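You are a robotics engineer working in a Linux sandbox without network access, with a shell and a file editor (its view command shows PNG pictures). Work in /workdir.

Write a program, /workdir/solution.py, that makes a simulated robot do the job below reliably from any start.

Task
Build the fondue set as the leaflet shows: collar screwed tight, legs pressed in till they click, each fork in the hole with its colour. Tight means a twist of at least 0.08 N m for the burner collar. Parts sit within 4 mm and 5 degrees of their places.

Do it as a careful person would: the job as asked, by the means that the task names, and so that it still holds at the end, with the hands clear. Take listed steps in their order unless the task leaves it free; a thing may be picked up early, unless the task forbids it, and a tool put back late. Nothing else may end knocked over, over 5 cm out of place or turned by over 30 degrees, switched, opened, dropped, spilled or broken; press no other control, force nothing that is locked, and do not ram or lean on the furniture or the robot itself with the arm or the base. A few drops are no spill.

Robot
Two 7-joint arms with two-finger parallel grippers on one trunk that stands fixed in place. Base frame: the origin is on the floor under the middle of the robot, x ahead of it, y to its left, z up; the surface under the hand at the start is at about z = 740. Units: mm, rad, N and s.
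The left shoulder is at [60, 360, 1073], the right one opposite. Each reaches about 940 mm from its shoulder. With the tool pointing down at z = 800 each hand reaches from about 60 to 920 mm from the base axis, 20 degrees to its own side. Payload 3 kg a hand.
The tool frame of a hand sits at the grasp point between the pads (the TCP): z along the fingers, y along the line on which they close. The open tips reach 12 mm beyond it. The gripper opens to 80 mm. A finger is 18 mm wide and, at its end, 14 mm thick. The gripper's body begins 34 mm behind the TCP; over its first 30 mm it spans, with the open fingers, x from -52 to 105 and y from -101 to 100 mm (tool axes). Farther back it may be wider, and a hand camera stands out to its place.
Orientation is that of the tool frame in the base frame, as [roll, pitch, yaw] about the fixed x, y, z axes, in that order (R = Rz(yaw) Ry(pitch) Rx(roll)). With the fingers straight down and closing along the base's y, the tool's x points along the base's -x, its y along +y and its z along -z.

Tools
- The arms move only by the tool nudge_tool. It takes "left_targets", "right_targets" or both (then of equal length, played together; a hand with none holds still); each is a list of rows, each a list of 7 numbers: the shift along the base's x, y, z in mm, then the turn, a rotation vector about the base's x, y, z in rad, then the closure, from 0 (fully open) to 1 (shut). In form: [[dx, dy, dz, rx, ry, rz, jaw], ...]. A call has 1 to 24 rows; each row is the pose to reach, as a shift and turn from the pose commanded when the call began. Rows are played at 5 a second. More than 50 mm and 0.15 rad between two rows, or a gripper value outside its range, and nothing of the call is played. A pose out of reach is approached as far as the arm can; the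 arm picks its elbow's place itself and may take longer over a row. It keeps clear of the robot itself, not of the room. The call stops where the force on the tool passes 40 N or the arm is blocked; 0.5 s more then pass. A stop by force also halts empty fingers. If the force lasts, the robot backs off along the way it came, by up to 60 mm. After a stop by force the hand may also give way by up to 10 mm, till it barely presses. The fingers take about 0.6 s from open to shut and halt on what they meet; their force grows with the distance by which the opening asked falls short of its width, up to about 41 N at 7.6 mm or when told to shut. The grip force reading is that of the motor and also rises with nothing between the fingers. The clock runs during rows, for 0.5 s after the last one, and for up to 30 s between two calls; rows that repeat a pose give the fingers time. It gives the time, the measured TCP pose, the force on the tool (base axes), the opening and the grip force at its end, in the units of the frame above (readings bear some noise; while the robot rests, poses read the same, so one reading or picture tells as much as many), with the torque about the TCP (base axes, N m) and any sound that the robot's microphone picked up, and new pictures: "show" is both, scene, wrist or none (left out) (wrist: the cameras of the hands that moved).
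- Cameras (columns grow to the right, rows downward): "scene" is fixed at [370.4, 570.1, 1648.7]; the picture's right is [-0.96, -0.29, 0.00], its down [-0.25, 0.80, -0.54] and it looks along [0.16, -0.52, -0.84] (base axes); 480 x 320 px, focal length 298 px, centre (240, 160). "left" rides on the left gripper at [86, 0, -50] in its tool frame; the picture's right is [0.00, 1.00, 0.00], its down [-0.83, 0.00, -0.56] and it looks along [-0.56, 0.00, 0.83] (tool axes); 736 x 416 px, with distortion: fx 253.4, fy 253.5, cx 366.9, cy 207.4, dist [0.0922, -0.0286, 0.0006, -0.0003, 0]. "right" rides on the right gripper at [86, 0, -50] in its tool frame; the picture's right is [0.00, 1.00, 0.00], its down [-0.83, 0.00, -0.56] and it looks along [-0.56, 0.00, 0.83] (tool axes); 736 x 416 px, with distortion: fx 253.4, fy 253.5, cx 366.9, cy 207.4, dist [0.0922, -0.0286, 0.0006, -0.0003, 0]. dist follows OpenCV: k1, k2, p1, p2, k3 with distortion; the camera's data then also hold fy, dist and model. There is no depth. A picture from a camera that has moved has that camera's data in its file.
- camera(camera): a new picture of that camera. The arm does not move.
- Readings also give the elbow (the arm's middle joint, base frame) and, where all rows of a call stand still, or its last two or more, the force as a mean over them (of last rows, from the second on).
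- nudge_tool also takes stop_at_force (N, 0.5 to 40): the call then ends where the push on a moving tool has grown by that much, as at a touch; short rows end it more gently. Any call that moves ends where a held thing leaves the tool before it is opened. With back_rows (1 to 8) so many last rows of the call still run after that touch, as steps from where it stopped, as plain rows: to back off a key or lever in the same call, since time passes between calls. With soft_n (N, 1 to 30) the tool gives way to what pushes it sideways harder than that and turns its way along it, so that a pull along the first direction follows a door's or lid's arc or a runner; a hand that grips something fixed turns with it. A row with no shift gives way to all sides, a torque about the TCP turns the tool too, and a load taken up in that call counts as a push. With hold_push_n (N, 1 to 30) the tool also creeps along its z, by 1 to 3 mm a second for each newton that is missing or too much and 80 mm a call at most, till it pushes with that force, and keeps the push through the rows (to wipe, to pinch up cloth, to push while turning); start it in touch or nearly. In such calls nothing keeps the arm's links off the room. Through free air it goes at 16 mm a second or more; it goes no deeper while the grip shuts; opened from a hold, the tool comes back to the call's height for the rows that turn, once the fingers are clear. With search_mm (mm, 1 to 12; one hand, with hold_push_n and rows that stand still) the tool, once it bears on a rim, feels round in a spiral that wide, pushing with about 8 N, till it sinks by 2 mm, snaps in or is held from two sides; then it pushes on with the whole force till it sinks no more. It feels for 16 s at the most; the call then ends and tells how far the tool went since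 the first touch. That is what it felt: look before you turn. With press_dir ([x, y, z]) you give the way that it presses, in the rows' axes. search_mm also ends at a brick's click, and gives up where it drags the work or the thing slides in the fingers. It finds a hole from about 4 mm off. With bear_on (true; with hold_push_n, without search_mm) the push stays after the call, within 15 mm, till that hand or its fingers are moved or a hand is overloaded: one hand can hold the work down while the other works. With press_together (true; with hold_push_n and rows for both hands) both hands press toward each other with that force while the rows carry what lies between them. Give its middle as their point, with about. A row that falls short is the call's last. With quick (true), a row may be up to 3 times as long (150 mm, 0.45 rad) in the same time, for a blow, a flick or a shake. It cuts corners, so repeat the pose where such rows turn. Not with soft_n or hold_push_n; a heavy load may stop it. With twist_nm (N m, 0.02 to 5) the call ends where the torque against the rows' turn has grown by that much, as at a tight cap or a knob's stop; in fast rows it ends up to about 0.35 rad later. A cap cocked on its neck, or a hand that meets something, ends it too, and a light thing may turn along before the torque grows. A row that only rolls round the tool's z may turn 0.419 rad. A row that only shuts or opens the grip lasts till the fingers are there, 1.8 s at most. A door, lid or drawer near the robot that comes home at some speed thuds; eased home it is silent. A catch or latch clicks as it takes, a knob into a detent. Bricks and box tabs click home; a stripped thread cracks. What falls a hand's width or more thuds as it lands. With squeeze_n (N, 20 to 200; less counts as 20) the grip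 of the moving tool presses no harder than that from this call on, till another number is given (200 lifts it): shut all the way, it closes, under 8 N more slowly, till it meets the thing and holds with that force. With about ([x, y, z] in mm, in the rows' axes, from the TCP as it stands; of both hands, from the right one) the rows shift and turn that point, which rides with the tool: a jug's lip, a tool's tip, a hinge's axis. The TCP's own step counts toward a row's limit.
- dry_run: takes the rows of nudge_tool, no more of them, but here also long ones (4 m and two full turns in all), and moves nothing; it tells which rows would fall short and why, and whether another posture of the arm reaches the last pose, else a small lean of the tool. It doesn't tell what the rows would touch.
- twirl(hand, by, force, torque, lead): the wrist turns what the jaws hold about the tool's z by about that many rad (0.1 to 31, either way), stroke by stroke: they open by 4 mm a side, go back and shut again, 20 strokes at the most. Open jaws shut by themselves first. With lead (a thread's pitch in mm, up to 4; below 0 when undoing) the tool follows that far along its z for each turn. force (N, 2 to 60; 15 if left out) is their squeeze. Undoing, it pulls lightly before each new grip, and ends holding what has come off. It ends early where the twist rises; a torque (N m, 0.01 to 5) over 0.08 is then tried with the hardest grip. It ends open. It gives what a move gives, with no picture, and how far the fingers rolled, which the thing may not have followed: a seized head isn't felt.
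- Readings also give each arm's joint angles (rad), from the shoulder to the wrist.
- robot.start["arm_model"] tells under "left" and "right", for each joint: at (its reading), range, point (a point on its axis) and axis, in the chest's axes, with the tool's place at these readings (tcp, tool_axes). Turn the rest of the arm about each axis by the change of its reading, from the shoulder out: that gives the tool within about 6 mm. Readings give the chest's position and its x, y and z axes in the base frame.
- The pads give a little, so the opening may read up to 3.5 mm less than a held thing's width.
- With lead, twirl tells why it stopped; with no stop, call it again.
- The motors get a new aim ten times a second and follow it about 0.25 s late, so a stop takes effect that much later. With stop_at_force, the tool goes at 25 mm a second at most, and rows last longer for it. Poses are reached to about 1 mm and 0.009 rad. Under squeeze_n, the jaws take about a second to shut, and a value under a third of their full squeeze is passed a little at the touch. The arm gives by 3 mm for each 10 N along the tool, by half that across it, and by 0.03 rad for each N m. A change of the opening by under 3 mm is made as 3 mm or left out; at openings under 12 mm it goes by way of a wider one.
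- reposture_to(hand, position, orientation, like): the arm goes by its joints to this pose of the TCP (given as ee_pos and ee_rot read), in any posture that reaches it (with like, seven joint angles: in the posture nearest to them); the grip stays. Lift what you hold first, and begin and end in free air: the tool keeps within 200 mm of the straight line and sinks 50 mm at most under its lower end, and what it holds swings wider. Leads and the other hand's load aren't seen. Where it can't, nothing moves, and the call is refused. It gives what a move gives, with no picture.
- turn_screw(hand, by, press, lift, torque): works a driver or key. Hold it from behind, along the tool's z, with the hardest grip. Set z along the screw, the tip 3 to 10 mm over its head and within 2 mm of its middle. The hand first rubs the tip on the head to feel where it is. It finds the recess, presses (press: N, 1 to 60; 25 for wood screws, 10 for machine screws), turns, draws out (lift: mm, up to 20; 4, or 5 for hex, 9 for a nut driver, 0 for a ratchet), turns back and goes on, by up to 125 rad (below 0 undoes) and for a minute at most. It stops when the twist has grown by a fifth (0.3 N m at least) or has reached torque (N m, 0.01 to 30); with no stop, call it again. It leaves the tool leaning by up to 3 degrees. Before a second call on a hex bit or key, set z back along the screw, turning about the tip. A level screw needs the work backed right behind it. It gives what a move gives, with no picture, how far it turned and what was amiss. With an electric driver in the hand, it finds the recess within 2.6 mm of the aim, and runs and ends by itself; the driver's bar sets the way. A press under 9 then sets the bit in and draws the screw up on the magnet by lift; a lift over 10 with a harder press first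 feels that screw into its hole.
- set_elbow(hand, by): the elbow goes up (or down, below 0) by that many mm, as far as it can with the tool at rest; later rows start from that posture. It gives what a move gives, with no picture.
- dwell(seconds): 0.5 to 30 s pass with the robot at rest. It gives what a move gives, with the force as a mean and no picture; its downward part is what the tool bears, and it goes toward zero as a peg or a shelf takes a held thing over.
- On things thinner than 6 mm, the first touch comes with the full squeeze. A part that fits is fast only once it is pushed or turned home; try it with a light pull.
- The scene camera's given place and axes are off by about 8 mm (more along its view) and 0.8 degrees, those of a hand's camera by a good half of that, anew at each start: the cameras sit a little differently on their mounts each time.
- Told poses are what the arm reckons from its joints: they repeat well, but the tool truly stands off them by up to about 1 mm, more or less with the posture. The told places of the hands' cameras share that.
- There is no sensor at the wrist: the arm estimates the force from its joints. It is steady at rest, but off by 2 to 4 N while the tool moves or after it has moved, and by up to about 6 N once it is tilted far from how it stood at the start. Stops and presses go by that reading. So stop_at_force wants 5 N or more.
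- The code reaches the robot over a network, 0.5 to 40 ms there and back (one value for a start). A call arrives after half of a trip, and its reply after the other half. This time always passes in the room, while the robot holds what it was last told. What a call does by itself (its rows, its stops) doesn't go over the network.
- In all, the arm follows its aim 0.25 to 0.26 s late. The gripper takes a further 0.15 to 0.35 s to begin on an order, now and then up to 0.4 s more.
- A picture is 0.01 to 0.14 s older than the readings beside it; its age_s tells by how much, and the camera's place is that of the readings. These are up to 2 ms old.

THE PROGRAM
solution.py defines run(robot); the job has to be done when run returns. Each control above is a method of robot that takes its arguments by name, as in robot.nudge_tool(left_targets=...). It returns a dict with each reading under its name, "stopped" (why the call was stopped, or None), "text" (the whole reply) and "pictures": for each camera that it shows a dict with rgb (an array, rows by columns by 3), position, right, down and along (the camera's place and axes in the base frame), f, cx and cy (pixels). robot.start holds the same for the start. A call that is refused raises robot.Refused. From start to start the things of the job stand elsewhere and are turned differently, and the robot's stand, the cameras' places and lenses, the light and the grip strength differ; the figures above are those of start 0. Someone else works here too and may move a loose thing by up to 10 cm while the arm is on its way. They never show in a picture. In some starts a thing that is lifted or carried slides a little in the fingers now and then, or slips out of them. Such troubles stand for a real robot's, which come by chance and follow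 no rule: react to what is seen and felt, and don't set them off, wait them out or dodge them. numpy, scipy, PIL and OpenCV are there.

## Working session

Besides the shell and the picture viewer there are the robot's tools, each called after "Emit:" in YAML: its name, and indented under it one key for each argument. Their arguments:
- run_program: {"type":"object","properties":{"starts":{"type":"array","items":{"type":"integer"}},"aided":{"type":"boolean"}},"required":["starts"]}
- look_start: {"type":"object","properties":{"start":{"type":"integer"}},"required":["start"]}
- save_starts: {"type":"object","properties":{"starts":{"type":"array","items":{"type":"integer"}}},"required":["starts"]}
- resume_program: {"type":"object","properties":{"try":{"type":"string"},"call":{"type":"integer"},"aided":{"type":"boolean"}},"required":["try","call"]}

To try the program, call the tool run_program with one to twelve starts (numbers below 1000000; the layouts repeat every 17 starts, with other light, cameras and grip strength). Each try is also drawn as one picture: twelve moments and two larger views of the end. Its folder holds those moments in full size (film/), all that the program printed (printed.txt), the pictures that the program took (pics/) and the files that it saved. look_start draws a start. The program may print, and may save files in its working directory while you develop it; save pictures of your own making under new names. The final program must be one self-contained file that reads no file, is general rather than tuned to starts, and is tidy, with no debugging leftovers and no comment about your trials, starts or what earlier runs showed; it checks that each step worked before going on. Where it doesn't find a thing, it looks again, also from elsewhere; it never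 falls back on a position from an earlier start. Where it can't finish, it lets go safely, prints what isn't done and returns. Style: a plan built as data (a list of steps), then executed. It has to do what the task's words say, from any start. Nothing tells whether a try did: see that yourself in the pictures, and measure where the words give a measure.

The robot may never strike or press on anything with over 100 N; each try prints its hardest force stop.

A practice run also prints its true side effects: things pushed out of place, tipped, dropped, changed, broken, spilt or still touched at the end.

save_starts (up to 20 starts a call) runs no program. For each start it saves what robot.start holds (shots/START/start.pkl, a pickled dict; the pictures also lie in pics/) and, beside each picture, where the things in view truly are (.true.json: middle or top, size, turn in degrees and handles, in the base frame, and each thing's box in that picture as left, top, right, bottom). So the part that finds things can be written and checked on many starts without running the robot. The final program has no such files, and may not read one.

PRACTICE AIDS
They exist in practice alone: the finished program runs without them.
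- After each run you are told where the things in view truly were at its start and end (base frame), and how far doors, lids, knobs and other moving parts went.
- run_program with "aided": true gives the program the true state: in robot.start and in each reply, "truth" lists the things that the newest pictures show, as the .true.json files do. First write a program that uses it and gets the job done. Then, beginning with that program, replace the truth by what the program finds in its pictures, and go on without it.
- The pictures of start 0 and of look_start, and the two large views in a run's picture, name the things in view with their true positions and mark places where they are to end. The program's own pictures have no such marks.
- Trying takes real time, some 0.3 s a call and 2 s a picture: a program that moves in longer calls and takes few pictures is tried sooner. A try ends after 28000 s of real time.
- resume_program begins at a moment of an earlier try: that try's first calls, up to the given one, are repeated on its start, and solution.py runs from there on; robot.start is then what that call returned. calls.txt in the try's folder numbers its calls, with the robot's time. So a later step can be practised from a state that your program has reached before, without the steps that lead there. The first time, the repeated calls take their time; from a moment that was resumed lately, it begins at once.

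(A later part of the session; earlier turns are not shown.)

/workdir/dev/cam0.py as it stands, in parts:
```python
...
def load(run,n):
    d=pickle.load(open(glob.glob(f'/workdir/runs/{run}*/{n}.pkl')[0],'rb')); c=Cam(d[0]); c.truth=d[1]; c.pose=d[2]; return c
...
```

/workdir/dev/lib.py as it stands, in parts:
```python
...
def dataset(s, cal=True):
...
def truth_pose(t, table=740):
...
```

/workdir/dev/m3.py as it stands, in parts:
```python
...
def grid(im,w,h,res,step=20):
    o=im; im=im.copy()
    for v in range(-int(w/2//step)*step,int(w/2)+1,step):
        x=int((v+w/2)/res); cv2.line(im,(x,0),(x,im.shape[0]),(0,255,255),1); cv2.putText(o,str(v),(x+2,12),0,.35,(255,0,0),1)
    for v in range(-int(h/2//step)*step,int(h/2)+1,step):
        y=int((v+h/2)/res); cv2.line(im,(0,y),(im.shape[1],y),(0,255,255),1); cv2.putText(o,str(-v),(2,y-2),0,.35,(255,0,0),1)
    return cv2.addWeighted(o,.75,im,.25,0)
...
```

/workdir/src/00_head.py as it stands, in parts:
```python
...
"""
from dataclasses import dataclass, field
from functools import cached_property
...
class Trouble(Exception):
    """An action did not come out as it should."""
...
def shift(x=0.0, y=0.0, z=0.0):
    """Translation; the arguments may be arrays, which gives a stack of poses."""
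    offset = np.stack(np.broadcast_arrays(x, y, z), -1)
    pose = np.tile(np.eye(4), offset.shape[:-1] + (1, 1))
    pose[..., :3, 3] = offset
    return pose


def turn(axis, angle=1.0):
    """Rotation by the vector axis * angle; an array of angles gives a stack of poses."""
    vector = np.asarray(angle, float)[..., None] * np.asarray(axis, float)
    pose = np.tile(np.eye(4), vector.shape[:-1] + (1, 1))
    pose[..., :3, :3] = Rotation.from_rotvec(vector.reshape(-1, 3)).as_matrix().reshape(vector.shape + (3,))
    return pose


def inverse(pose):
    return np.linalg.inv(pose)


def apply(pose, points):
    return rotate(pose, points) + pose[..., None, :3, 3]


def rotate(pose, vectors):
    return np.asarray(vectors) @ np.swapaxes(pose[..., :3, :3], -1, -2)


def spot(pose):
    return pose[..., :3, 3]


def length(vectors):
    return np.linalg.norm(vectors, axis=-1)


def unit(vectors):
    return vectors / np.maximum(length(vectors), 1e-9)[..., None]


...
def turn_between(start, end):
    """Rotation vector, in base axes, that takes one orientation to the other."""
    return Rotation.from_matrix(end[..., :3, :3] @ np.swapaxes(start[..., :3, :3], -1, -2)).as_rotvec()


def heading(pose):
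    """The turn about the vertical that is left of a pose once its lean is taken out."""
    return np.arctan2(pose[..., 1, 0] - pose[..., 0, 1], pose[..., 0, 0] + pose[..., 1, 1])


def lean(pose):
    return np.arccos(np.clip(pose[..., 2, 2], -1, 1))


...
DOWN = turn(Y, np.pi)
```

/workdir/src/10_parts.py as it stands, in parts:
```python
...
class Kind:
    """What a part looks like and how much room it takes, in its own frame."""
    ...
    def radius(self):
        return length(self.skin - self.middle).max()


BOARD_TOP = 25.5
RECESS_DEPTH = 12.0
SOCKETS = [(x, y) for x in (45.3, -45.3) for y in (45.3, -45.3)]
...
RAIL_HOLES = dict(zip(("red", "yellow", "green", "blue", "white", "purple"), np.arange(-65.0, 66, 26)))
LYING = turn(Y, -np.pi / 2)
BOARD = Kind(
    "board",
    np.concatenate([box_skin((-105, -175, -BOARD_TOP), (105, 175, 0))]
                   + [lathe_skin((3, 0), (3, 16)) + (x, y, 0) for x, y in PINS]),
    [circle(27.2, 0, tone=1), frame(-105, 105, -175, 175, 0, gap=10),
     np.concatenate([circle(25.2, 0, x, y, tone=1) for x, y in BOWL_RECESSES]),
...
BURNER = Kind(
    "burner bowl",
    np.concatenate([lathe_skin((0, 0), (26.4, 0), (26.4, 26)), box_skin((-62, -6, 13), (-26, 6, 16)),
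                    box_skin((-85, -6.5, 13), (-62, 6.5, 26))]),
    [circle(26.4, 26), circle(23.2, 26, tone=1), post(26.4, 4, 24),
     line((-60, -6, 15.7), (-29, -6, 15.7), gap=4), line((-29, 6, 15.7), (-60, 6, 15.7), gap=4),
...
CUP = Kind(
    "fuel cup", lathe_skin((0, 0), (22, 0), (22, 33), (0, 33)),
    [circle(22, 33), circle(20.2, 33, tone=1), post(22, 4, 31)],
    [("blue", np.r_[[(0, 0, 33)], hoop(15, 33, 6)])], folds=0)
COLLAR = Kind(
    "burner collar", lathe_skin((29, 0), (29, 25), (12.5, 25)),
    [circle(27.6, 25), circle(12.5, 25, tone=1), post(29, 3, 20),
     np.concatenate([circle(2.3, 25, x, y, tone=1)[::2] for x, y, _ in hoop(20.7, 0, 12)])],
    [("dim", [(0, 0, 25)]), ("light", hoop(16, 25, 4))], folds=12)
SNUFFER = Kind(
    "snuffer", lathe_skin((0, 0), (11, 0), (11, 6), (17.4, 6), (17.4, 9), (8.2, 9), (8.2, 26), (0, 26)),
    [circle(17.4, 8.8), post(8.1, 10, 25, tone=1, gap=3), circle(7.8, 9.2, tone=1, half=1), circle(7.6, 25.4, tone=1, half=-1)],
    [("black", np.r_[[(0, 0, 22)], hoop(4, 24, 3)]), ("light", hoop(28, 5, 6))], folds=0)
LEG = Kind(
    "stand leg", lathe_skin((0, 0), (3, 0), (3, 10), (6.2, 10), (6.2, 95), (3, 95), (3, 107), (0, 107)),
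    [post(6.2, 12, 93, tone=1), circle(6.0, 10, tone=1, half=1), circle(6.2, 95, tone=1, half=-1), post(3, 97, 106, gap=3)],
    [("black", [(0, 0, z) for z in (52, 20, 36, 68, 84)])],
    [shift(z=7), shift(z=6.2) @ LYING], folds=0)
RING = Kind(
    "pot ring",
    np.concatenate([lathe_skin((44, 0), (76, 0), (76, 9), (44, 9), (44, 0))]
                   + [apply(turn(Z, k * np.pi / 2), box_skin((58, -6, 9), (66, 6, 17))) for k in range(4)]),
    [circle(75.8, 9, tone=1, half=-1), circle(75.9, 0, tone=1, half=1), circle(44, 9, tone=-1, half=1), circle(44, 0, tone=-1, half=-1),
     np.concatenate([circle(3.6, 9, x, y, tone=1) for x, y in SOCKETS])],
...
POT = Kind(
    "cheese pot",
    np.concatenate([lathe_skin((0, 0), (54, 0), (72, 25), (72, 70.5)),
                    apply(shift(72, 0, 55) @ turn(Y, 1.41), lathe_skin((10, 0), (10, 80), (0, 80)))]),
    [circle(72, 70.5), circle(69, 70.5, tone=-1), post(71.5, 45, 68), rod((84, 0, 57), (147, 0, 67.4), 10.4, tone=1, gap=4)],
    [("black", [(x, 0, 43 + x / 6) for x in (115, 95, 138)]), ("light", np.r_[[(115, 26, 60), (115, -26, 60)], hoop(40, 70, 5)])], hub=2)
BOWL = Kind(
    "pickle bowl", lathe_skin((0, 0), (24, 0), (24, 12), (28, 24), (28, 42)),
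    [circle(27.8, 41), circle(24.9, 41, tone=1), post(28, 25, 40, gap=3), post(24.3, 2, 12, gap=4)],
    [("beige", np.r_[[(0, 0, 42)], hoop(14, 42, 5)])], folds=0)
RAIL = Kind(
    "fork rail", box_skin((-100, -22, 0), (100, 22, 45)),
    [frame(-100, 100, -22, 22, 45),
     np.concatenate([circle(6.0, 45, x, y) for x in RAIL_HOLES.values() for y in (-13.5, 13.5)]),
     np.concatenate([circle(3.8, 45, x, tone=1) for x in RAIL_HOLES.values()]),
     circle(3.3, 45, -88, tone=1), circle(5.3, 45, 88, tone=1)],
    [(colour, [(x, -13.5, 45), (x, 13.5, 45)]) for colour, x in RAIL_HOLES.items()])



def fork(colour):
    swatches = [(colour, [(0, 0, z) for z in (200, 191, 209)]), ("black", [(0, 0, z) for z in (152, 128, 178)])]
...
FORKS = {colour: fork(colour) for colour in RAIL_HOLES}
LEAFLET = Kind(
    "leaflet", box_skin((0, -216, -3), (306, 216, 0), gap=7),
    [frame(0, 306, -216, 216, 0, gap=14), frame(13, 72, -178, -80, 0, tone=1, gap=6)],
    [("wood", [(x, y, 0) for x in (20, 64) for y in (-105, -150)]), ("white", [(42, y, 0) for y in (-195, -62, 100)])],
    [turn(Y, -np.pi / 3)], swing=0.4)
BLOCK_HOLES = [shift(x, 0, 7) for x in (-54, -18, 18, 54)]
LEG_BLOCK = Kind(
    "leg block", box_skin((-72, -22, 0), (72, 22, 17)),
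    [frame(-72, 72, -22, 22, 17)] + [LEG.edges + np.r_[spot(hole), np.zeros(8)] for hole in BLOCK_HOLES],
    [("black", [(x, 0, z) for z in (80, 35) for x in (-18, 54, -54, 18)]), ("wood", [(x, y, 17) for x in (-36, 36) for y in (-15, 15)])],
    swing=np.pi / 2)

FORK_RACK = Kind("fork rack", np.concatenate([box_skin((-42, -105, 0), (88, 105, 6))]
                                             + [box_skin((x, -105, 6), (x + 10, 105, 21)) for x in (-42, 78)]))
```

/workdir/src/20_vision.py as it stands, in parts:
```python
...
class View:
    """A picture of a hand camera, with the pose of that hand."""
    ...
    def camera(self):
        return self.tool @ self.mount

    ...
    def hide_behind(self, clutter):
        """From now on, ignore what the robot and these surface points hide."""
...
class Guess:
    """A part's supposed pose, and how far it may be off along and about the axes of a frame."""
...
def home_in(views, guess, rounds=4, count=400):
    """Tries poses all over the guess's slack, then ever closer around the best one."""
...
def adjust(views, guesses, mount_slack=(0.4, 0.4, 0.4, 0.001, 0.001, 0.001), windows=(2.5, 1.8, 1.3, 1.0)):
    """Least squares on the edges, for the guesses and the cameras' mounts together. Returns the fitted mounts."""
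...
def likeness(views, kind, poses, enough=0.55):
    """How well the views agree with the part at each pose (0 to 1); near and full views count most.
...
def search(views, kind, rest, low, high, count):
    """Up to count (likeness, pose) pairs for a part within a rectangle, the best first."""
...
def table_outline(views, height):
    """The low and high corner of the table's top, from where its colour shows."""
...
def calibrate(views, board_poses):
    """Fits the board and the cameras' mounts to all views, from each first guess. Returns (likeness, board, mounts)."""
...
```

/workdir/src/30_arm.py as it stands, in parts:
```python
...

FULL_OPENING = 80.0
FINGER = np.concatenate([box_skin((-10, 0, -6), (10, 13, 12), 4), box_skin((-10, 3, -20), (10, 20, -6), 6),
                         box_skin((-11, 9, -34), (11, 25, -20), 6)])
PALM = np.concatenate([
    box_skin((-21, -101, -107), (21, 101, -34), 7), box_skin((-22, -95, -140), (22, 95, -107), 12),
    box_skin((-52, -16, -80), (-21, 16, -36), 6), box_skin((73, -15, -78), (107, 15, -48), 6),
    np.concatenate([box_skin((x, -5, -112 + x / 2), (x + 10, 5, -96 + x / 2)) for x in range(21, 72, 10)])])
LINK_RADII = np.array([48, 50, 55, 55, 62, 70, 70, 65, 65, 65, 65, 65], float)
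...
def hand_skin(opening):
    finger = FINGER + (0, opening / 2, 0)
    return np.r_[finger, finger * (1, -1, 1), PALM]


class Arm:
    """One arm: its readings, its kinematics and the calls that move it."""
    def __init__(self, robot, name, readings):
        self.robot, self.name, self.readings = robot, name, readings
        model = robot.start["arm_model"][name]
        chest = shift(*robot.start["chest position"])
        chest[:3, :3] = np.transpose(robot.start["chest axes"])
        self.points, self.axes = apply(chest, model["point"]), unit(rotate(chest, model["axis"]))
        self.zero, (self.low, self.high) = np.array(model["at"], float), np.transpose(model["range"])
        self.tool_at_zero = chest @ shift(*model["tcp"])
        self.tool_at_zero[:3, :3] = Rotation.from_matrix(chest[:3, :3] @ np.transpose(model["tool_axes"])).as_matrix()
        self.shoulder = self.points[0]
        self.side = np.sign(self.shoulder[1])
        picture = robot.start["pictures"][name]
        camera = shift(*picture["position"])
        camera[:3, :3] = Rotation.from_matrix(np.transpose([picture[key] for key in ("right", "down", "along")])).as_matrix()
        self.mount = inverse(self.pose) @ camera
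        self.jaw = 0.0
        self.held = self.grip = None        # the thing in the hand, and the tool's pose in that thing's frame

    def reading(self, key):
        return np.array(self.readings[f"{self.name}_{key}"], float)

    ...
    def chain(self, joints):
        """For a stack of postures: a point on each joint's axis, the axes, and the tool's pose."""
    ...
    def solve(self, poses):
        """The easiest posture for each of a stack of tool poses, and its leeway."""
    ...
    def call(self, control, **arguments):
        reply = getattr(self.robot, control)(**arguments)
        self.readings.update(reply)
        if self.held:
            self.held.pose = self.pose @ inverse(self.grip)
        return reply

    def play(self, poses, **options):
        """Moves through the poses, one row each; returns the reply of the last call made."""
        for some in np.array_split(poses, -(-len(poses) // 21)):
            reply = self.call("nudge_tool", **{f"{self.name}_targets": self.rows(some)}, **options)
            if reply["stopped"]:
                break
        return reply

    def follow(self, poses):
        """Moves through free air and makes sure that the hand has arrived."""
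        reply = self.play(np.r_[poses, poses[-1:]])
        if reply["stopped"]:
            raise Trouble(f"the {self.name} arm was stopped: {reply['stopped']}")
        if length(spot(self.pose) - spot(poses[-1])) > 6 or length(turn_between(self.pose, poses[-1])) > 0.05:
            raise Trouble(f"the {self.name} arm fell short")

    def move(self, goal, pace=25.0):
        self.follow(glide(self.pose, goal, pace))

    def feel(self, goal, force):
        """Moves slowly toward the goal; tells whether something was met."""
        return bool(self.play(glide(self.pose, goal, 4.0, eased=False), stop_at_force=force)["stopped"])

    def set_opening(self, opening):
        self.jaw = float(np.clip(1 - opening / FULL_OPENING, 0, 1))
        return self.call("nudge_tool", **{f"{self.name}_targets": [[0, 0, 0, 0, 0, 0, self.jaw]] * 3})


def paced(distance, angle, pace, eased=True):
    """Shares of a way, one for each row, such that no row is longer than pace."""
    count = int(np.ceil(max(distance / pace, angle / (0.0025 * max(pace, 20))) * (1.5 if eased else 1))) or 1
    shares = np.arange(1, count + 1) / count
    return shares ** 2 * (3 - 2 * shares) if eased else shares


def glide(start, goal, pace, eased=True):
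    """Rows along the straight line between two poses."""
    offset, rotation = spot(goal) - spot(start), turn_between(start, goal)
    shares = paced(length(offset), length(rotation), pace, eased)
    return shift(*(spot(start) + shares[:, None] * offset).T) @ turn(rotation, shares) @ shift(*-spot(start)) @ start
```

```bash
cd /workdir && cat > src/40_scene.py <<'EOF'


# --------------------------------------------------------------------------------------------- scene

@dataclass(eq=False)
class Thing:
    kind: Kind
    pose: np.ndarray
    seat: np.ndarray = None         # once it is built in: its pose in the board's frame

    @property
    def cloud(self):
        return apply(self.pose, self.kind.skin)

    @property
    def centre(self):
        return apply(self.pose, [self.kind.middle])[0]


class Scene:
    """The robot, the table and what is known of the things on it."""

    def __init__(self, robot):
        readings = dict(robot.start)
        self.robot = robot
        self.arms = [Arm(robot, name, readings) for name in ("left", "right")]
        self.level = TABLE_LEVEL
        self.floor = TABLE_LEVEL + 130      # the hands stay above this until the things are known
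        self.low, self.high = np.array([300.0, -800.0]), np.array([900.0, 700.0])
        self.things, self.board = [], None

    def partner(self, arm):
        return self.arms[arm is self.arms[0]]

    def built(self, *kinds):
        return [thing for thing in self.things if thing.seat is not None and (not kinds or thing.kind in kinds)]

    def loose(self, kind):
        return [thing for thing in self.things if thing.seat is None and thing.kind is kind]

    def others(self, *things):
        return [thing for thing in self.things if thing not in things]

    def place_board(self, pose):
        for thing in self.built():
            thing.pose = pose @ thing.seat

    def look(self, arm):
        picture = self.robot.camera(camera=arm.name)["pictures"][arm.name]
        skin = np.concatenate([each.skin() for each in self.arms])
        return View(picture, arm.pose, arm.mount, arm.name, skin[length(skin - spot(arm.pose @ arm.mount)) > 45])

    def expose(self, views, *things):
        """Prepares views for a look at these things: all the others may hide them."""
        clutter = np.concatenate([np.zeros((0, 3))] + [thing.cloud for thing in self.others(*things)])
        for view in views:
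            view.hide_behind(clutter)

    def fit(self, views, guess, *things):
        """Improves a guess about these things; returns its likeness."""
        self.expose(views, *things)
        home_in(views, guess)
        adjust(views, [guess])
        return likeness(views, guess.kind, guess.best, enough=0.2)


class Room:
    """What one arm has to keep clear of."""

    def __init__(self, scene, arm, things, mind_partner=True):
        self.scene, self.arm = scene, arm
        self.trees = [(cKDTree(np.concatenate([thing.cloud for thing in things])), 0)] if things else []
        if mind_partner:
            self.trees.append((cKDTree(scene.partner(arm).skin()), 25))

    def distances(self, points, far):
        """From each point to the table, the walls beside and behind it and the things, but far at the most."""
        x, y, z = np.moveaxis(points, -1, 0)
        gaps = np.minimum(np.minimum(z - self.scene.floor, far), np.minimum(y - self.scene.low[1], self.scene.high[0] - x))
        for tree, berth in self.trees:
            near = ((points > tree.mins - far - berth) & (points < tree.maxes + far + berth)).all(-1)
            gaps[near] = np.minimum(gaps[near], tree.query(points[near], distance_upper_bound=far + berth)[0] - berth)
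        return gaps

    def gaps(self, poses, joints, skin, far):
        """The least clearance of the hand's skin and of the arm at each pose."""
        points = apply(poses, skin)
        hand = np.minimum(self.distances(points, far), points[..., 0] - TRUNK_FRONT).min(-1)
        links = self.distances(self.arm.links(joints), far + 75) - LINK_RADII - 5
        return np.minimum(hand, links.min(-1))


# -------------------------------------------------------------------------------------------- travel

def raised(pose, height):
    return shift(z=height) @ pose


def moving_skin(arm):
    skin = hand_skin(arm.opening)[::2]
    return np.r_[skin, apply(inverse(arm.grip), arm.held.kind.skin)] if arm.held else skin


def crossing(arm, start, start_joints, end, end_joints, pace, straight):
    """Rows that turn the tool as the joints would, on a straight line or else on the joints' own arc."""
    offset = spot(end) - spot(start)
    swing = max(np.abs(end_joints - start_joints).max(), length(turn_between(start, end)))
    shares = np.r_[0, paced(1.3 * length(offset), 1.2 * swing, pace)][:, None]
    joints = start_joints + shares * (end_joints - start_joints)
    poses = arm.chain(joints)[2]
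    errors = [np.r_[spot(want) - spot(got), turn_between(got, want)] for want, got in ((start, poses[0]), (end, poses[-1]))]
    errors = (1 - shares) * errors[0] + shares * errors[1]
    places = spot(start) + shares * offset if straight else spot(poses) + errors[:, :3]
    poses = turn(errors[:, 3:]) @ poses
    poses[:, :3, 3] = places
    return poses[1:], joints[1:]


def route(room, goal, posture):
    """The lowest way up, across and down to a goal that keeps its distance: the three stretches and the posture before the last."""
    arm = room.arm
    start, skin = arm.pose, moving_skin(arm)
    margin, pace = (20, 28) if arm.held else (35, 42)
    ends, postures = np.array([start, goal]), np.array([arm.joints, posture])
    allowed = np.minimum(room.gaps(ends, postures, skin, margin), margin) - 2
    best, widest = None, 6
    for rise, (straight, pull) in product((0, 30, 65, 110, 170, 240), ((True, 0), (False, 0), (False, 0.15))):
        vias = ends.copy()
        vias[:, :2, 3] += pull * (arm.shoulder[:2] + (420, 0) - spot(ends)[:, :2])
        vias[:, 2, 3] = spot(ends)[:, 2].max() + rise
        tops, leeway = arm.track(vias, postures)
        if leeway.min() < 0.02:
            continue
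        up, down = glide(start, vias[0], pace), glide(vias[1], goal, pace)
        across, joints = crossing(arm, vias[0], tops[0], vias[1], tops[1], pace, straight)
        joints, leeway = arm.track(across, joints)
        gap = room.gaps(across, joints, skin, margin).min() if leeway.min() >= 0.02 else 0
        if gap > widest and all(room.gaps(poses, np.linspace(a, b, len(poses)), skin, margin).min() >= min(least, 8) for poses, a, b, least
                                in ((up, postures[0], tops[0], allowed[0]), (down, tops[1], posture, allowed[1]))):
            best, widest = (up, across, down, tops[1]), gap
            if gap >= margin - 1:
                break
    if best is None:
        raise Trouble(f"the {arm.name} arm finds no way")
    return best


def travel(scene, arm, goal, posture=None):
    """Takes the hand, with what it holds, to a pose in free air."""
    if posture is None:
        posture = arm.solve(goal[None])[0][0]
    room = Room(scene, arm, scene.others(arm.held))
    up, across, down, joints = route(room, goal, posture)
    arm.follow(np.r_[up, across])
    if np.abs(arm.joints - joints).max() > 0.3 and room.gaps(across[-1:], joints[None], moving_skin(arm), 30)[0] >= 30:
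        arm.take_posture(joints)
    if len(down) > 1:
        arm.follow(down)


def park(scene, arm):
    home = shift(380, 480 * arm.side, scene.level + 340) @ DOWN
    if length(spot(arm.pose) - spot(home)) > 20:
        travel(scene, arm, home)


def from_eye(arm, eyes, azimuths, tilts):
    """Tool poses that put the camera at the eyes; at tilt 0 the fingers point down, below 0 the camera looks up more."""
    return shift(*np.moveaxis(np.asarray(eyes, float), -1, 0)) @ turn(Z, azimuths) @ turn(Y, tilts) @ DOWN @ shift(*-spot(arm.mount))


def look_at(scene, arm, point, earlier=(), distances=(150, 210, 280, 360), elevation=0.6):
    """A view of a point from as near as the arm can get, if possible at right angles to the earlier views."""
    azimuth, slope, distance = (grid.ravel() for grid in np.meshgrid(np.arange(24) * np.pi / 12, (0.4, 0.6, 0.85, 1.15), distances))
    sights = np.c_[np.cos(slope) * np.cos(azimuth), np.cos(slope) * np.sin(azimuth), -np.sin(slope)]
    eyes = point - distance[:, None] * sights
    room = Room(scene, arm, scene.others(arm.held))
    rays = point - np.linspace(45, distance, 50).T[..., None] * sights[:, None]
    costs = distance / 200 + np.abs(slope - elevation) + 5.0 * (room.distances(rays, 9).min(-1) < 9)
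    for view in earlier:
        costs += 2.5 * (unit(sights[:, :2]) @ unit((point - spot(view.camera))[:2])) ** 2
    index, swing, tilt = (grid.ravel() for grid in np.meshgrid(np.arange(len(eyes)), (0, 0.6, -0.6), (0.2, 0, -0.35, -0.7)))
    tools = from_eye(arm, eyes[index], azimuth[index] + swing, tilt)
    x, y, depth = (sights[index, None] @ (tools @ arm.mount)[:, :3, :3])[:, 0].T
    costs = costs[index] + 0.4 * np.abs(swing) + 0.3 * np.abs(tilt) + 0.5 * np.abs(y / depth)
    framed = (np.abs(x) < 0.9 * depth) & (y > -0.5 * depth) & (y < 0.25 * depth) & (length(spot(tools) - arm.shoulder) < 950)
    order = np.flatnonzero(framed)[np.argsort(costs[framed])]
    for some in np.array_split(order, len(order) // 60 + 1):
        joints, leeway = arm.solve(tools[some])
        for tool, posture in zip(tools[some][leeway > 0.2], joints[leeway > 0.2]):
            if room.gaps(tool[None], posture[None], moving_skin(arm), 25)[0] >= 25:
                try:
                    route(room, tool, posture)
                except Trouble:
                    continue
                travel(scene, arm, tool, posture)
                return scene.look(arm)
    raise Trouble(f"the {arm.name} camera cannot get a view")


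# -------------------------------------------------------------------------------------------- survey

LIKELY = 0.3        # the least likeness of a part that is looked for where it should be
SURE = 0.5          # the likeness at which a part that is searched for needs no second look
INVENTORY = [(POT, 1), (RING, 1), (RAIL, 1), (BOWL, 3), (LEAFLET, 1), (LEG_BLOCK, 1), *((kind, 1) for kind in FORKS.values()),
             (CUP, 1), (BURNER, 1), (COLLAR, 1), (SNUFFER, 1)]


def nearest_arm(scene, point):
    arm = min(scene.arms, key=lambda each: length(point - each.shoulder))
    park(scene, scene.partner(arm))
    return arm


def sweep_table(scene, aside=0):
    """Views of the whole table."""
    views = []
    for arm, (inner, outer) in zip(scene.arms, ((90, 400), (-200, -540))):
        park(scene, scene.partner(arm))
        for x, y, tilt in ((430, inner, 0.25), (590, inner, 0.03), (590, outer, 0.03), (430, outer, 0.25)):
            travel(scene, arm, from_eye(arm, (x + abs(aside) / 2, y + aside, scene.level + 315), 0, tilt))
            views.append(scene.look(arm))
    scene.expose(views)
    return views


def calibrate_cameras(scene, rough):
    """Looks at the board from all sides with both cameras; tells whether the views agree on it."""
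    views = []
    for arm in scene.arms[::-1]:
        park(scene, scene.partner(arm))
        target = spot(rough) + (-20, 40 * arm.side, 0)
        azimuth = np.arctan2(*(target - arm.shoulder)[1::-1])
        for swing, tilt, distance in ((0, -0.35, 280), (-1.2, 0, 250), (0, 0.3, 250), (1.2, 0, 250)):
            tool = from_eye(arm, target, azimuth + swing * arm.side, tilt)
            tool = shift(*-distance * (tool @ arm.mount)[:3, 2]) @ tool
            tool = raised(tool, max(0, scene.floor + 35 - spot(tool)[2]))
            if arm.solve(tool[None])[1][0] > 0.1:
                travel(scene, arm, tool)
                views.append(scene.look(arm))
    scene.expose(views)
    merit, pose, mounts = calibrate(views, [rough, rough @ turn(Z, np.pi)])
    if merit > 0.45:
        for arm in scene.arms:
            arm.mount = mounts[arm.name]
        scene.board = Thing(BOARD, pose, np.eye(4))
        scene.things.append(scene.board)
        scene.level = spot(pose)[2] - BOARD_TOP
    return scene.board is not None


def find(scene, views, kind, count):
    """The poses of count parts of a kind; where the views leave doubt, it takes closer ones and adds them."""
    rest, low, high = shift(z=scene.level) @ kind.rests[0], scene.low + (5, 30), scene.high - 30
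    for attempt in range(3):
        scene.expose(views)
        found = search(views, kind, rest, low, high, count + 1)
        merits = [merit for merit, _ in found] + [0] * (count + 1)
        if merits[count - 1] > max(SURE - 0.06 * attempt, merits[count] + 0.1 - 0.05 * attempt):
            return [pose for _, pose in found[:count]]
        for merit, pose in found[count - 1:] if merits[count - 1] > LIKELY else ():
            if merit > merits[count - 1] - 0.1:
                point = apply(pose, [kind.middle])[0]
                views.append(look_at(scene, nearest_arm(scene, point), point, views[-1:] * attempt, (250, 320, 400), 1.0))
        if merits[count - 1] <= LIKELY:
            views += sweep_table(scene, (70, -70, 35)[attempt])
    raise Trouble(f"the {kind.name} cannot be found")


def survey(scene):
    """Calibrates the cameras and finds everything on the table."""
    for aside in (0, 70, -70):
        views = sweep_table(scene, aside)
        low, high = table_outline(views, scene.level)
        if any(calibrate_cameras(scene, pose) for _, pose in search(views, BOARD, shift(z=scene.level + BOARD_TOP), low, high, 2)):
            break
    else:
        raise Trouble("the board cannot be found")
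    for view in views:
        view.mount = next(arm.mount for arm in scene.arms if arm.name == view.hand)
    scene.low, scene.high = table_outline(views, scene.level)
    for kind, count in INVENTORY:
        for pose in find(scene, views, kind, count):
            scene.things.append(Thing(kind, pose))
            if kind is LEG_BLOCK:
                scene.things += [Thing(LEG, pose @ hole) for hole in BLOCK_HOLES]
    racks = np.array([scene.loose(kind)[0].pose for kind in FORKS.values()]) @ inverse(FORK_IN_RACK)
    scene.things.append(Thing(FORK_RACK, shift(*np.median(spot(racks), 0)) @ turn(Z, np.median(heading(racks)))))
    scene.floor = scene.level
EOF
python3 - <<'EOF'
import re
p='/workdir/src/10_parts.py'; s=open(p).read()
s=s.replace('''BOARD_TOP = 25.5
''','''TABLE_LEVEL = 740.0
BOARD_TOP = 25.5
''').replace('''RAIL_HOLES.items()])



def fork''','''RAIL_HOLES.items()])


def fork''').replace('''FORK_RACK = Kind(''','''FORK_IN_RACK = shift(141, 0, 20) @ LYING
FORK_RACK = Kind(''')
open(p,'w').write(s)
p='/workdir/src/30_arm.py'; s=open(p).read()
s=s.replace('''FULL_OPENING = 80.0
''','''FULL_OPENING = 80.0
TRUNK_FRONT = 200.0
''').replace('''    def set_opening(self, opening):
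        self.jaw = float(np.clip(1 - opening / FULL_OPENING, 0, 1))
        return self.call("nudge_tool", **{f"{self.name}_targets": [[0, 0, 0, 0, 0, 0, self.jaw]] * 3})
''','''    def stay(self, rows, **options):
        return self.call("nudge_tool", **{f"{self.name}_targets": [[0, 0, 0, 0, 0, 0, self.jaw]] * rows}, **options)

    def set_opening(self, opening, **options):
        self.jaw = float(np.clip(1 - opening / FULL_OPENING, 0, 1))
        return self.stay(3, **options)

    def take_posture(self, joints):
        """Brings the elbow back to where it was planned; the arm may decline."""
        with suppress(self.robot.Refused):
            self.call("reposture_to", hand=self.name, position=self.reading("ee_pos").tolist(),
                      orientation=self.reading("ee_rot").tolist(), like=joints.tolist())
''').replace('''    def feel(self, goal, force):
        """Moves slowly toward the goal; tells whether something was met."""
        return bool(self.play(glide(self.pose, goal, 4.0, eased=False), stop_at_force=force)["stopped"])
''','''    def feel(self, goal, force=8.0, pace=4.0):
        """Moves slowly toward the goal; tells whether something was met."""
        return bool(self.play(glide(self.pose, goal, pace, eased=False), stop_at_force=force)["stopped"])
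''').replace('''            self.held.pose = self.pose @ inverse(self.grip)
        return reply
''','''            self.held.pose = self.pose @ inverse(self.grip)
            if self.jaw == 1 and self.opening < self.least_opening:
                self.held = None
                raise Trouble("it slipped out of the fingers")
        return reply
''').replace('''in that thing's frame
''','''in that thing's frame
        self.least_opening = 0.0            # below this the fingers have lost it
''')
open(p,'w').write(s)
p='/workdir/src/00_head.py'; s=open(p).read()
s=s.replace('from dataclasses import','from contextlib import suppress\nfrom dataclasses import')
open(p,'w').write(s)
EOF
cat > src/50_grips.py <<'EOF'


# --------------------------------------------------------------------------------------------- grips

@dataclass
class Grip:
    pose: np.ndarray                # the tool's pose in the part's frame
    width: float                    # of the part between the pads
    opening: float                  # of the fingers on the way in and out
    cost: float


def grips(places, tips, width, spare, yaws=(0,), tilts=(0, 0.3, -0.3), cost=0.0):
    """Grips at each of the places (poses on the part's foot), with the fingertips at the height tips."""
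    return [Grip(place @ shift(z=tips + 12 * np.cos(tilt) + 9 * abs(np.sin(tilt))) @ turn(Z, yaw) @ turn(Y, tilt) @ DOWN,
                 width, width + spare, cost + 1.5 * abs(tilt)) for place, yaw, tilt in product(places, yaws, tilts)]


def rim(radius, *degrees):
    """Places on a circle, with their y along the radius."""
    return [turn(Z, np.radians(angle - 90)) @ shift(y=radius) for angle in degrees]


def end_grips(height, width, tilts):
    """Grips near the top of a long part, from along it (tilt 0) to across it, so that it can be stood up."""
    return [Grip(shift(z=height) @ turn(Y, side * tilt) @ DOWN, width, width + 12, 0.5 * tilt) for tilt in tilts for side in (1, -1)]


MIDDLE, BOTH_WAYS = [np.eye(4)], (0, np.pi)
GRIPS = {
    BURNER: grips(MIDDLE, 15, 53, 16, np.radians([0, 30, -30, 180, 150, -150])),
    CUP: grips(MIDDLE, 25, 44, 16),
    COLLAR: grips(MIDDLE, 11, 58, 16, tilts=(0,)) + grips(MIDDLE, 11, 58, 16, tilts=(0.3, -0.3), cost=20),
    SNUFFER: grips(MIDDLE, 12, 16, 16),
    LEG: grips(MIDDLE, 68, 12.4, 14, tilts=(0, 0.25, -0.25)),
    RING: grips(rim(60, 22.5, 67.5), 2, 32, 14, BOTH_WAYS, (0, 0.15, -0.15)),
    POT: grips(rim(70.5, 35, -35), 52, 3, 16, BOTH_WAYS) + grips(rim(70.5, 70, -70, 110, -110, 145, -145, 180), 52, 3, 16, BOTH_WAYS, cost=0.3),
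    BOWL: grips(MIDDLE, 25, 56, 12) + grips(rim(26.4, 90), 27, 3, 12, BOTH_WAYS, cost=0.4),
    RAIL: [grip for x in (0, -20, -40, -55, -70, 40, 55, 70)
           for grip in grips([shift(x)], 24, 44, 14, BOTH_WAYS, (0, 0.35, -0.35, 0.6, -0.6, 0.8, -0.8), abs(x) / 30)],
    **{kind: end_grips(200, 12.3, np.radians([90, 80, 70, 60, 50])) for kind in FORKS.values()},
}
GRIPS = {kind: [grip for grip in choice if cKDTree(kind.skin).query(apply(grip.pose, PALM))[0].min() > 4] for kind, choice in GRIPS.items()}
STANDOFF = 100.0


class Stance:
    """The ways in which an arm might hold a part at one pose: each grip with each turn that leaves the part the same.

    The costs come from the joints at first; the clearance is added only for the ways that get checked.
    """

    def __init__(self, room, kind, pose, choice):
        self.room, self.choice = room, choice
        count = kind.folds or 24
        self.poses = pose @ turn(Z, np.arange(count) * 2 * np.pi / count)
        self.tools = self.poses @ np.array([grip.pose for grip in choice])[:, None]
        self.costs, self.checked = np.full(self.tools.shape[:2], np.inf), set()
        self.postures = np.zeros(self.costs.shape + (2, 7))
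        level = (self.tools[..., 2, 2] < 0.15) & (np.abs(self.tools[..., 2, 1]) < 0.13)
        if level.any():
            arm, tools = room.arm, self.tools[level]
            joints, leeway = arm.solve(tools)
            above, leeway_above = arm.track(raised(tools, STANDOFF), joints)
            leeway = np.minimum(leeway, leeway_above)
            costs = 5 * np.maximum(0.35 - leeway, 0) + 0.1 * np.abs(joints[:, 6] - (arm.low[6] + arm.high[6]) / 2) - 0.2 * joints[:, 3]
            self.costs[level], self.postures[level] = np.where(leeway > 0.07, costs + 0.6, np.inf), np.stack([joints, above], 1)

    def check(self, way):
        """Adds the clearance to the cost of a way; tells whether that was news."""
        if way in self.checked:
            return False
        self.checked.add(way)
        heights = np.array([3, 12, 35, 65, STANDOFF])
        low, high = self.postures[way]
        gaps = self.room.gaps(raised(self.tools[way], heights), low + np.outer(heights / STANDOFF, high - low),
                              hand_skin(self.choice[way[0]].opening), 12)
        self.costs[way] += 0.2 * (12 - gaps[1:].min()) if gaps.min() >= 4 else np.inf
        return True


@dataclass
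class Hold:
    """A way to hold a part at a pose."""
    arm: Arm
    grip: Grip
    pose: np.ndarray
    posture: np.ndarray             # of the arm, STANDOFF above that
    cost: float


def cheapest(*stances):
    """The Hold at the first stance whose grip suits all the stances best, or None."""
    first = stances[0]
    while True:
        totals = sum(stance.costs.min(1) for stance in stances) + [grip.cost for grip in first.choice]
        best = np.argmin(totals)
        if np.isinf(totals[best]):
            return None
        ways = [(best, np.argmin(stance.costs[best])) for stance in stances]
        if not any([stance.check(way) for stance, way in zip(stances, ways)]):
            return Hold(first.room.arm, first.choice[best], first.poses[ways[0][1]], first.postures[ways[0]][1], totals[best])


def best_of(holds):
    return min(filter(None, holds), key=lambda hold: hold.cost, default=None)


def free_spots(room, thing, wish):
    """Poses in which the thing could rest on a clear part of the table, the nearest to a wished place first."""
    scene, kind = room.scene, thing.kind
    rest = kind.rests[0] if kind not in (LEG, *FORKS.values()) else kind.rests[1]
    yaws = np.arange(1 if kind.folds != 1 and lean(rest) < 0.1 else 12) * np.pi / 6
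    x, y, yaw = (grid.ravel() for grid in np.meshgrid(np.arange(scene.low[0] + 50, 820, 35), np.arange(-560, 600, 35), yaws))
    poses = shift(x, y, scene.level) @ turn(Z, yaw) @ shift(*-apply(rest, [kind.middle])[0, :2]) @ rest
    outline = apply(raised(poses, 30), kind.skin[::1 + len(kind.skin) // 40])
    tree = cKDTree(np.concatenate([other.cloud[::3, :2] for other in scene.others(thing)]))
    gaps = np.minimum(tree.query(outline[..., :2], distance_upper_bound=50)[0], outline[..., 0] - scene.low[0]).min(-1).clip(0, 50)
    costs = length(np.c_[x, y] - wish[:2]) - 4 * gaps
    return poses[gaps > 22][np.argsort(costs[gaps > 22])]


def plan_carry(scene, thing, goal, things):
    """How to take the thing toward its goal among these things: (Hold, pose on the table to set it down first or None)."""
    kind, choice = thing.kind, GRIPS[thing.kind]
    rooms = [Room(scene, arm, things, mind_partner=False) for arm in scene.arms]
    picks, puts = ([Stance(room, kind, pose, choice) for room in rooms] for pose in (thing.pose, goal))
    direct = best_of(map(cheapest, picks, puts))
    firsts, lasts = best_of(map(cheapest, picks)), best_of(map(cheapest, puts))
    if not firsts or not lasts:
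        raise Trouble(f"no hand can {'put it in place' if firsts else 'take it'}")
    best, stop, worth = direct, None, direct.cost - 1.5 if direct else np.inf
    if worth > lasts.cost + 1:
        spots = free_spots(rooms[0], thing, (thing.centre + spot(goal)) / 2 - (60, 0, 0))
        for tried, pose in enumerate(spots[np.unique((np.arange(90) ** 1.6).astype(int).clip(0, len(spots) - 1))]):
            stops = [Stance(room, kind, pose, choice) for room in rooms]
            second = best_of(map(cheapest, stops, puts))
            first = second and second.cost < worth and best_of(map(cheapest, picks, stops))
            if first and max(second.cost, first.cost - firsts.cost) < worth:
                best, stop, worth = first, pose, max(second.cost, first.cost - firsts.cost)
            if worth < lasts.cost + 0.7 + 0.05 * tried:
                break
    if not best:
        raise Trouble("no way to carry it")
    return best, stop
EOF
cat > src/60_job.py <<'EOF'


# -------------------------------------------------------------------------------------------- skills

def track(scene, thing, views, mm=4.0):
    """Refits a thing near where it was; tells whether it is there."""
    guess = Guess(thing.kind, thing.pose, (mm, mm, 0.7, 0.005, 0.005, mm / thing.kind.radius))
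    there = scene.fit(views, guess, thing) > LIKELY
    if there:
        thing.pose = guess.best
    return there


def find_again(scene, thing):
    """Searches around the place where a thing was, then all over the table."""
    kind, point, views = thing.kind, np.r_[thing.centre[:2], scene.level + 20], []
    scene.things.remove(thing)
    try:
        for attempt in range(4):
            reach = 170 if attempt < 3 else 2000
            views += sweep_table(scene) if attempt == 3 else [look_at(scene, nearest_arm(scene, point), point, views[-1:], (280, 340, 400), 1.1)]
            scene.expose(views)
            low, high = np.maximum(point[:2] - reach - kind.radius, scene.low), np.minimum(point[:2] + reach + kind.radius, scene.high)
            found = [each for rest in kind.rests for each in search(views, kind, shift(z=scene.level) @ rest, low, high, 1)]
            merit, pose = max(found, key=lambda each: each[0], default=(0, None))
            if merit > SURE - 0.04 * attempt:
                thing.pose = pose
                return
        raise Trouble("it cannot be found")
    finally:
        scene.things.append(thing)


def gauge_grip(scene, arm, views):
    """Measures how the held thing lies in the fingers."""
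    thing = arm.held
    guess = Guess(thing.kind, thing.pose, (3, 0.7, 3, 0.015, 0.05, 0.015), frame=arm.pose)
    seen = scene.fit(views, guess, thing) > LIKELY
    if seen:
        thing.pose, arm.grip = guess.best, inverse(guess.best) @ arm.pose
    return seen


def pick(scene, thing, hold):
    """Comes down on a thing, looking at it all the way, grips it and lifts it."""
    arm, grip = hold.arm, hold.grip
    park(scene, scene.partner(arm))
    thing.pose = planned = hold.pose
    arm.set_opening(grip.opening)
    travel(scene, arm, raised(planned @ grip.pose, STANDOFF), hold.posture)
    above, views = thing.cloud[:, 2].max() - spot(planned @ grip.pose)[2] + 24, []
    for height in (above, 0, 0):
        views = views[-1:] + [scene.look(arm)]
        if not track(scene, thing, views[-1:]) or length(thing.centre - apply(planned, [thing.kind.middle])[0]) > 10:
            raise Trouble("it is not where it was")
        track(scene, thing, views, 1.5)
        goal = raised(thing.pose @ grip.pose, height)
        if height:
            arm.move(goal)
        elif arm.feel(raised(goal, spot(arm.pose)[2] - spot(goal)[2])) or arm.feel(goal):
            raise Trouble("the fingers met something")
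    arm.set_opening(0, squeeze_n=20 if thing.kind is CUP else 200)
    if not -5 < arm.opening - grip.width < 3:
        arm.set_opening(grip.opening)
        raise Trouble("the fingers missed it")
    arm.held, arm.grip, arm.least_opening = thing, inverse(thing.pose) @ arm.pose, grip.width - 6
    arm.grip = arm.grip @ shift(y=spot(inverse(arm.grip) @ grip.pose)[1])
    thing.seat = None
    arm.move(raised(arm.pose, 35), 12)
    gauge_grip(scene, arm, [scene.look(arm)])


def bring_over(scene, arm, goal, height):
    """Carries the held thing to a height above its goal; returns the goal, turned as suits the arm."""
    thing = arm.held
    room = Room(scene, arm, scene.others(thing), mind_partner=False)
    hold = cheapest(Stance(room, thing.kind, goal, [Grip(arm.grip, arm.opening, arm.opening + 10, 0)]))
    if not hold:
        raise Trouble("it cannot be put there as it lies in the fingers")
    travel(scene, arm, raised(hold.pose @ arm.grip, height), hold.posture)
    return hold.pose


def let_go(arm):
    """Opens the fingers a little and lifts them clear."""
    thing, arm.held = arm.held, None
    if arm.jaw == 1:
        arm.set_opening(arm.opening + 12)
    arm.move(raised(arm.pose, thing.cloud[:, 2].max() - spot(arm.pose)[2] + 60), 15)


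def set_down(scene, arm, goal):
    """Puts the held thing on the table."""
    thing = arm.held
    goal = bring_over(scene, arm, goal, 25)
    gauge_grip(scene, arm, [scene.look(arm)])
    arm.move(raised(goal @ arm.grip, 8))
    arm.feel(raised(goal @ arm.grip, -4), 6, 2)
    let_go(arm)
    thing.pose = goal


def gauge_base(scene, step, views):
    """The board's pose as told by the parts on which the step builds."""
    board, parts = scene.board, scene.built(*step.base)
    edges = [np.c_[apply(part.seat, part.kind.edges[:, :3]), rotate(part.seat, part.kind.edges[:, 3:6]),
                   rotate(part.seat, part.kind.edges[:, 6:9]), part.kind.edges[:, 9:]] for part in parts]
    base = Kind("base", np.concatenate([apply(part.seat, part.kind.skin) for part in parts]), edges,
                [(colour, apply(part.seat, points)) for part in parts for colour, points in part.kind.swatches])
    if track(scene, board, views, 2):
        scene.place_board(board.pose)
    guess = Guess(base, board.pose, (1.5, 1.5, 0.7, 0.003, 0.003, 0.01))
    scene.fit(views, guess, *parts)
    return guess.best


def insert(scene, arm, step):
    """Lines the held thing up over its seat by eye and lowers it by feel."""
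    thing = arm.held
    goal = bring_over(scene, arm, scene.board.pose @ step.seat, step.entry + 25)
    seat = inverse(scene.board.pose) @ goal
    for attempt in range(4):
        for _ in range(3):
            arm.move(raised(goal @ arm.grip, step.entry + 7), 10)
            views = [scene.look(arm)]
            if step.helped or attempt:
                for _ in range(2):
                    views.append(look_at(scene, scene.partner(arm), spot(thing.pose), views[1:]))
            gauge_grip(scene, arm, views)
            goal = gauge_base(scene, step, views) @ seat
            off = inverse(raised(goal, step.entry + 7)) @ thing.pose
            if length(spot(off)[:2]) < 2.5 and lean(off) < 0.03:
                break
        arm.move(raised(goal @ arm.grip, step.entry + 4), 5)
        arm.feel(raised(goal @ arm.grip, -12), 7, 2.5)
        if spot(thing.pose)[2] - spot(goal)[2] < step.short:
            return seat
        arm.move(raised(arm.pose, step.entry + 7 - spot(thing.pose)[2] + spot(goal)[2]), 8)
    raise Trouble("it does not go in")


def screw_tight(scene, arm, step):
    thing, arm.held = arm.held, None
    for _ in range(3):
        reply = arm.call("twirl", hand=arm.name, by=20, force=25, torque=0.15, lead=2)
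        if reply["stopped"]:
            break
    arm.held, arm.jaw = thing, 1 - arm.opening / FULL_OPENING
    arm.grip = inverse(scene.board.pose @ step.seat) @ arm.pose


def press_home(scene, arm, step):
    arm.stay(8, hold_push_n=30)


def put_in(scene, step, thing):
    """Builds one thing in, by way of the table if one grip will not do."""
    while True:
        hold, stop = plan_carry(scene, thing, scene.board.pose @ step.seat, scene.others(thing))
        pick(scene, thing, hold)
        if stop is None:
            break
        set_down(scene, hold.arm, stop)
    seat = insert(scene, hold.arm, step)
    if step.finish:
        step.finish(scene, hold.arm, step)
    let_go(hold.arm)
    thing.seat, thing.pose = seat, scene.board.pose @ seat
    guess = Guess(thing.kind, thing.pose, (2, 2, 2, 0.03, 0.03, 0.05))
    scene.fit([scene.look(hold.arm)], guess, thing)


def carry_out(scene, step):
    thing = min(scene.loose(step.kind), key=lambda each: length(each.centre - spot(scene.board.pose @ step.seat)))
    for attempt in range(3):
        try:
            if attempt:
                find_again(scene, thing)
            return put_in(scene, step, thing)
        except Trouble as trouble:
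            print(f"{step.kind.name}: {trouble}")
            if any(arm.held for arm in scene.arms):
                raise
    raise Trouble("gave up")


# ---------------------------------------------------------------------------------------------- plan

@dataclass
class Step:
    kind: Kind
    seat: np.ndarray                # the part's place in the board's frame
    entry: float                    # how far above that it is clear of what takes it
    base: tuple = (BOARD,)          # the parts on which it is lined up
    short: float = 3.0              # how far above its seat it may come to rest before it is finished
    finish: callable = None
    helped: bool = False            # its own hand's camera cannot see its lower end


PLAN = [
    Step(BURNER, shift(z=-RECESS_DEPTH), 12),
    Step(CUP, shift(z=-9), 23, (BURNER,)),
    Step(COLLAR, shift(z=4), 20, (BURNER, CUP), 9, screw_tight),
    Step(SNUFFER, shift(z=23), 8, (COLLAR,), 6),
    *(Step(LEG, shift(x, y, -10), 10, short=7, finish=press_home) for x, y in SOCKETS),
    Step(RING, shift(z=85), 12, (LEG,)),
    Step(POT, shift(z=94) @ turn(Z, np.radians(-20)), 10, (RING,), 6),
    *(Step(BOWL, shift(x, -135, -RECESS_DEPTH), 12) for x in (0, 66, -66)),
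    Step(RAIL, shift(y=145), 16),
    *(Step(FORKS[colour], shift(RAIL_HOLES[colour], 145, 10), 35, (RAIL,), 15, helped=True) for colour in reversed(RAIL_HOLES)),
]


def run(robot):
    scene = Scene(robot)
    survey(scene)
    for step in PLAN:
        carry_out(scene, step)
    for arm in scene.arms:
        park(scene, arm)
EOF
cat > dev/t11.py <<'EOF'
# offline planner test on true layouts
from lib import *
class Fake:
    class Refused(Exception): pass
    def __init__(s, n): s.start = pickle.load(open(f'/workdir/shots/{n}/start.pkl', 'rb'))
def world(n):
    sc = Scene(Fake(n)); V, T = dataset(n)
    sc.low, sc.high = table_outline(V[:8], 740); sc.floor = 740
    sc.things = [Thing(*truth_pose(t)) for t in T]
    sc.board = [t for t in sc.things if t.kind is BOARD][0]; sc.board.seat = np.eye(4)
    for k in (LEAFLET, LEG_BLOCK): sc.things.append(Thing(k, search(V[:8], k, shift(z=740) @ k.rests[0], sc.low + 10, sc.high - 30, 1)[0][1]))
    racks = np.array([sc.loose(kind)[0].pose for kind in FORKS.values()]) @ inverse(FORK_IN_RACK)
    sc.things.append(Thing(FORK_RACK, shift(*np.median(spot(racks), 0)) @ turn(Z, np.median(heading(racks)))))
    return sc
def cached(n):
    f = f'/workdir/tmp/world{n}.pkl'
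    if not os.path.exists(f):
        sc = world(n); pickle.dump((sc.low, sc.high, [(t.kind.name, t.pose) for t in sc.things]), open(f, 'wb'))
    sc = Scene(Fake(n)); sc.low, sc.high, L = pickle.load(open(f, 'rb')); sc.floor = 740
    K = {k.name: k for k in list(globals().values()) + list(FORKS.values()) if isinstance(k, Kind)}
    sc.things = [Thing(K[a], p) for a, p in L]; sc.board = [t for t in sc.things if t.kind is BOARD][0]; sc.board.seat = np.eye(4)
    return sc
if __name__ == '__main__':
  for n in map(int, sys.argv[1:]):
    sc = cached(n); out = f'{n}:'; t0 = time.time()
    for st in PLAN:
        goal = sc.board.pose @ st.seat
        th = min(sc.loose(st.kind), key=lambda e: length(e.centre - spot(goal))); out += f' {st.kind.name.split()[-1][:3] if "fork" not in st.kind.name else st.kind.name[:3]}'
        try:
            for hop in range(3):
                h, stop = plan_carry(sc, th, goal, sc.others(th))
                out += f'{h.arm.name[0].upper()}{h.cost:.1f}'
                if st.kind is RAIL or st.kind in FORKS.values(): out += f'({np.degrees(np.arccos(-h.grip.pose[2,2])):.0f}' + (f',{h.grip.pose[0,3]:.0f})' if st.kind is RAIL else f'{"u" if h.grip.pose[2,0]>0 else "d"})')
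                if stop is None: break
                th.pose = stop; out += '>'
        except Trouble as e: out += f'[!!{e}]'
        th.pose, th.seat = goal, st.seat
    print(out, f'{time.time()-t0:.0f}s', flush=True)
EOF
cd dev; export OMP_NUM_THREADS=1; (python3 t11.py 0 1 2 3 4 5 6 7 8 > ../tmp/o1 2>&1 &  python3 t11.py 9 10 11 12 13 14 15 16 > ../tmp/o2 2>&1; wait); cat ../tmp/o1 ../tmp/o2
```

```text
Traceback (most recent call last):
  File "/workdir/dev/t11.py", line 28, in <module>
    th = min(sc.loose(st.kind), key=lambda e: length(e.centre - spot(goal))); out += f' {st.kind.name.split()[-1][:3] if "fork" not in st.kind.name else st.kind.name[:3]}'
ValueError: min() iterable argument is empty
Traceback (most recent call last):
  File "/workdir/dev/t11.py", line 28, in <module>
    th = min(sc.loose(st.kind), key=lambda e: length(e.centre - spot(goal))); out += f' {st.kind.name.split()[-1][:3] if "fork" not in st.kind.name else st.kind.name[:3]}'
ValueError: min() iterable argument is empty
```

```bash
cd /workdir/dev; python3 -c "
from lib import *
from collections import Counter
for n in range(17):
    V,T=dataset(n); c=Counter(t['name'] for t in T); print(n,len(T),{k:v for k,v in c.items() if v>1},[k for k in ('burner collar','snuffer','fuel cup','burner bowl','stand leg') if k not in c])
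"
```

```text
0 19 {'pickle bowl': 3, 'stand leg': 2} []
1 16 {'pickle bowl': 3} ['burner collar', 'stand leg']
2 19 {'pickle bowl': 3, 'stand leg': 2} []
3 18 {'pickle bowl': 3} []
4 19 {'pickle bowl': 3, 'stand leg': 2} []
5 16 {'pickle bowl': 3} ['burner collar', 'stand leg']
6 17 {'pickle bowl': 3} ['stand leg']
7 17 {'pickle bowl': 3} ['stand leg']
8 17 {'pickle bowl': 3} ['stand leg']
9 16 {'pickle bowl': 3} ['burner collar', 'stand leg']
10 16 {'pickle bowl': 3} ['burner collar', 'stand leg']
11 16 {'pickle bowl': 3} ['burner collar', 'stand leg']
12 17 {'pickle bowl': 3} ['stand leg']
13 16 {'pickle bowl': 3} ['burner collar', 'stand leg']
14 17 {'pickle bowl': 3} ['stand leg']
15 19 {'pickle bowl': 3, 'stand leg': 2} []
16 16 {'pickle bowl': 3} ['burner collar', 'stand leg']
```

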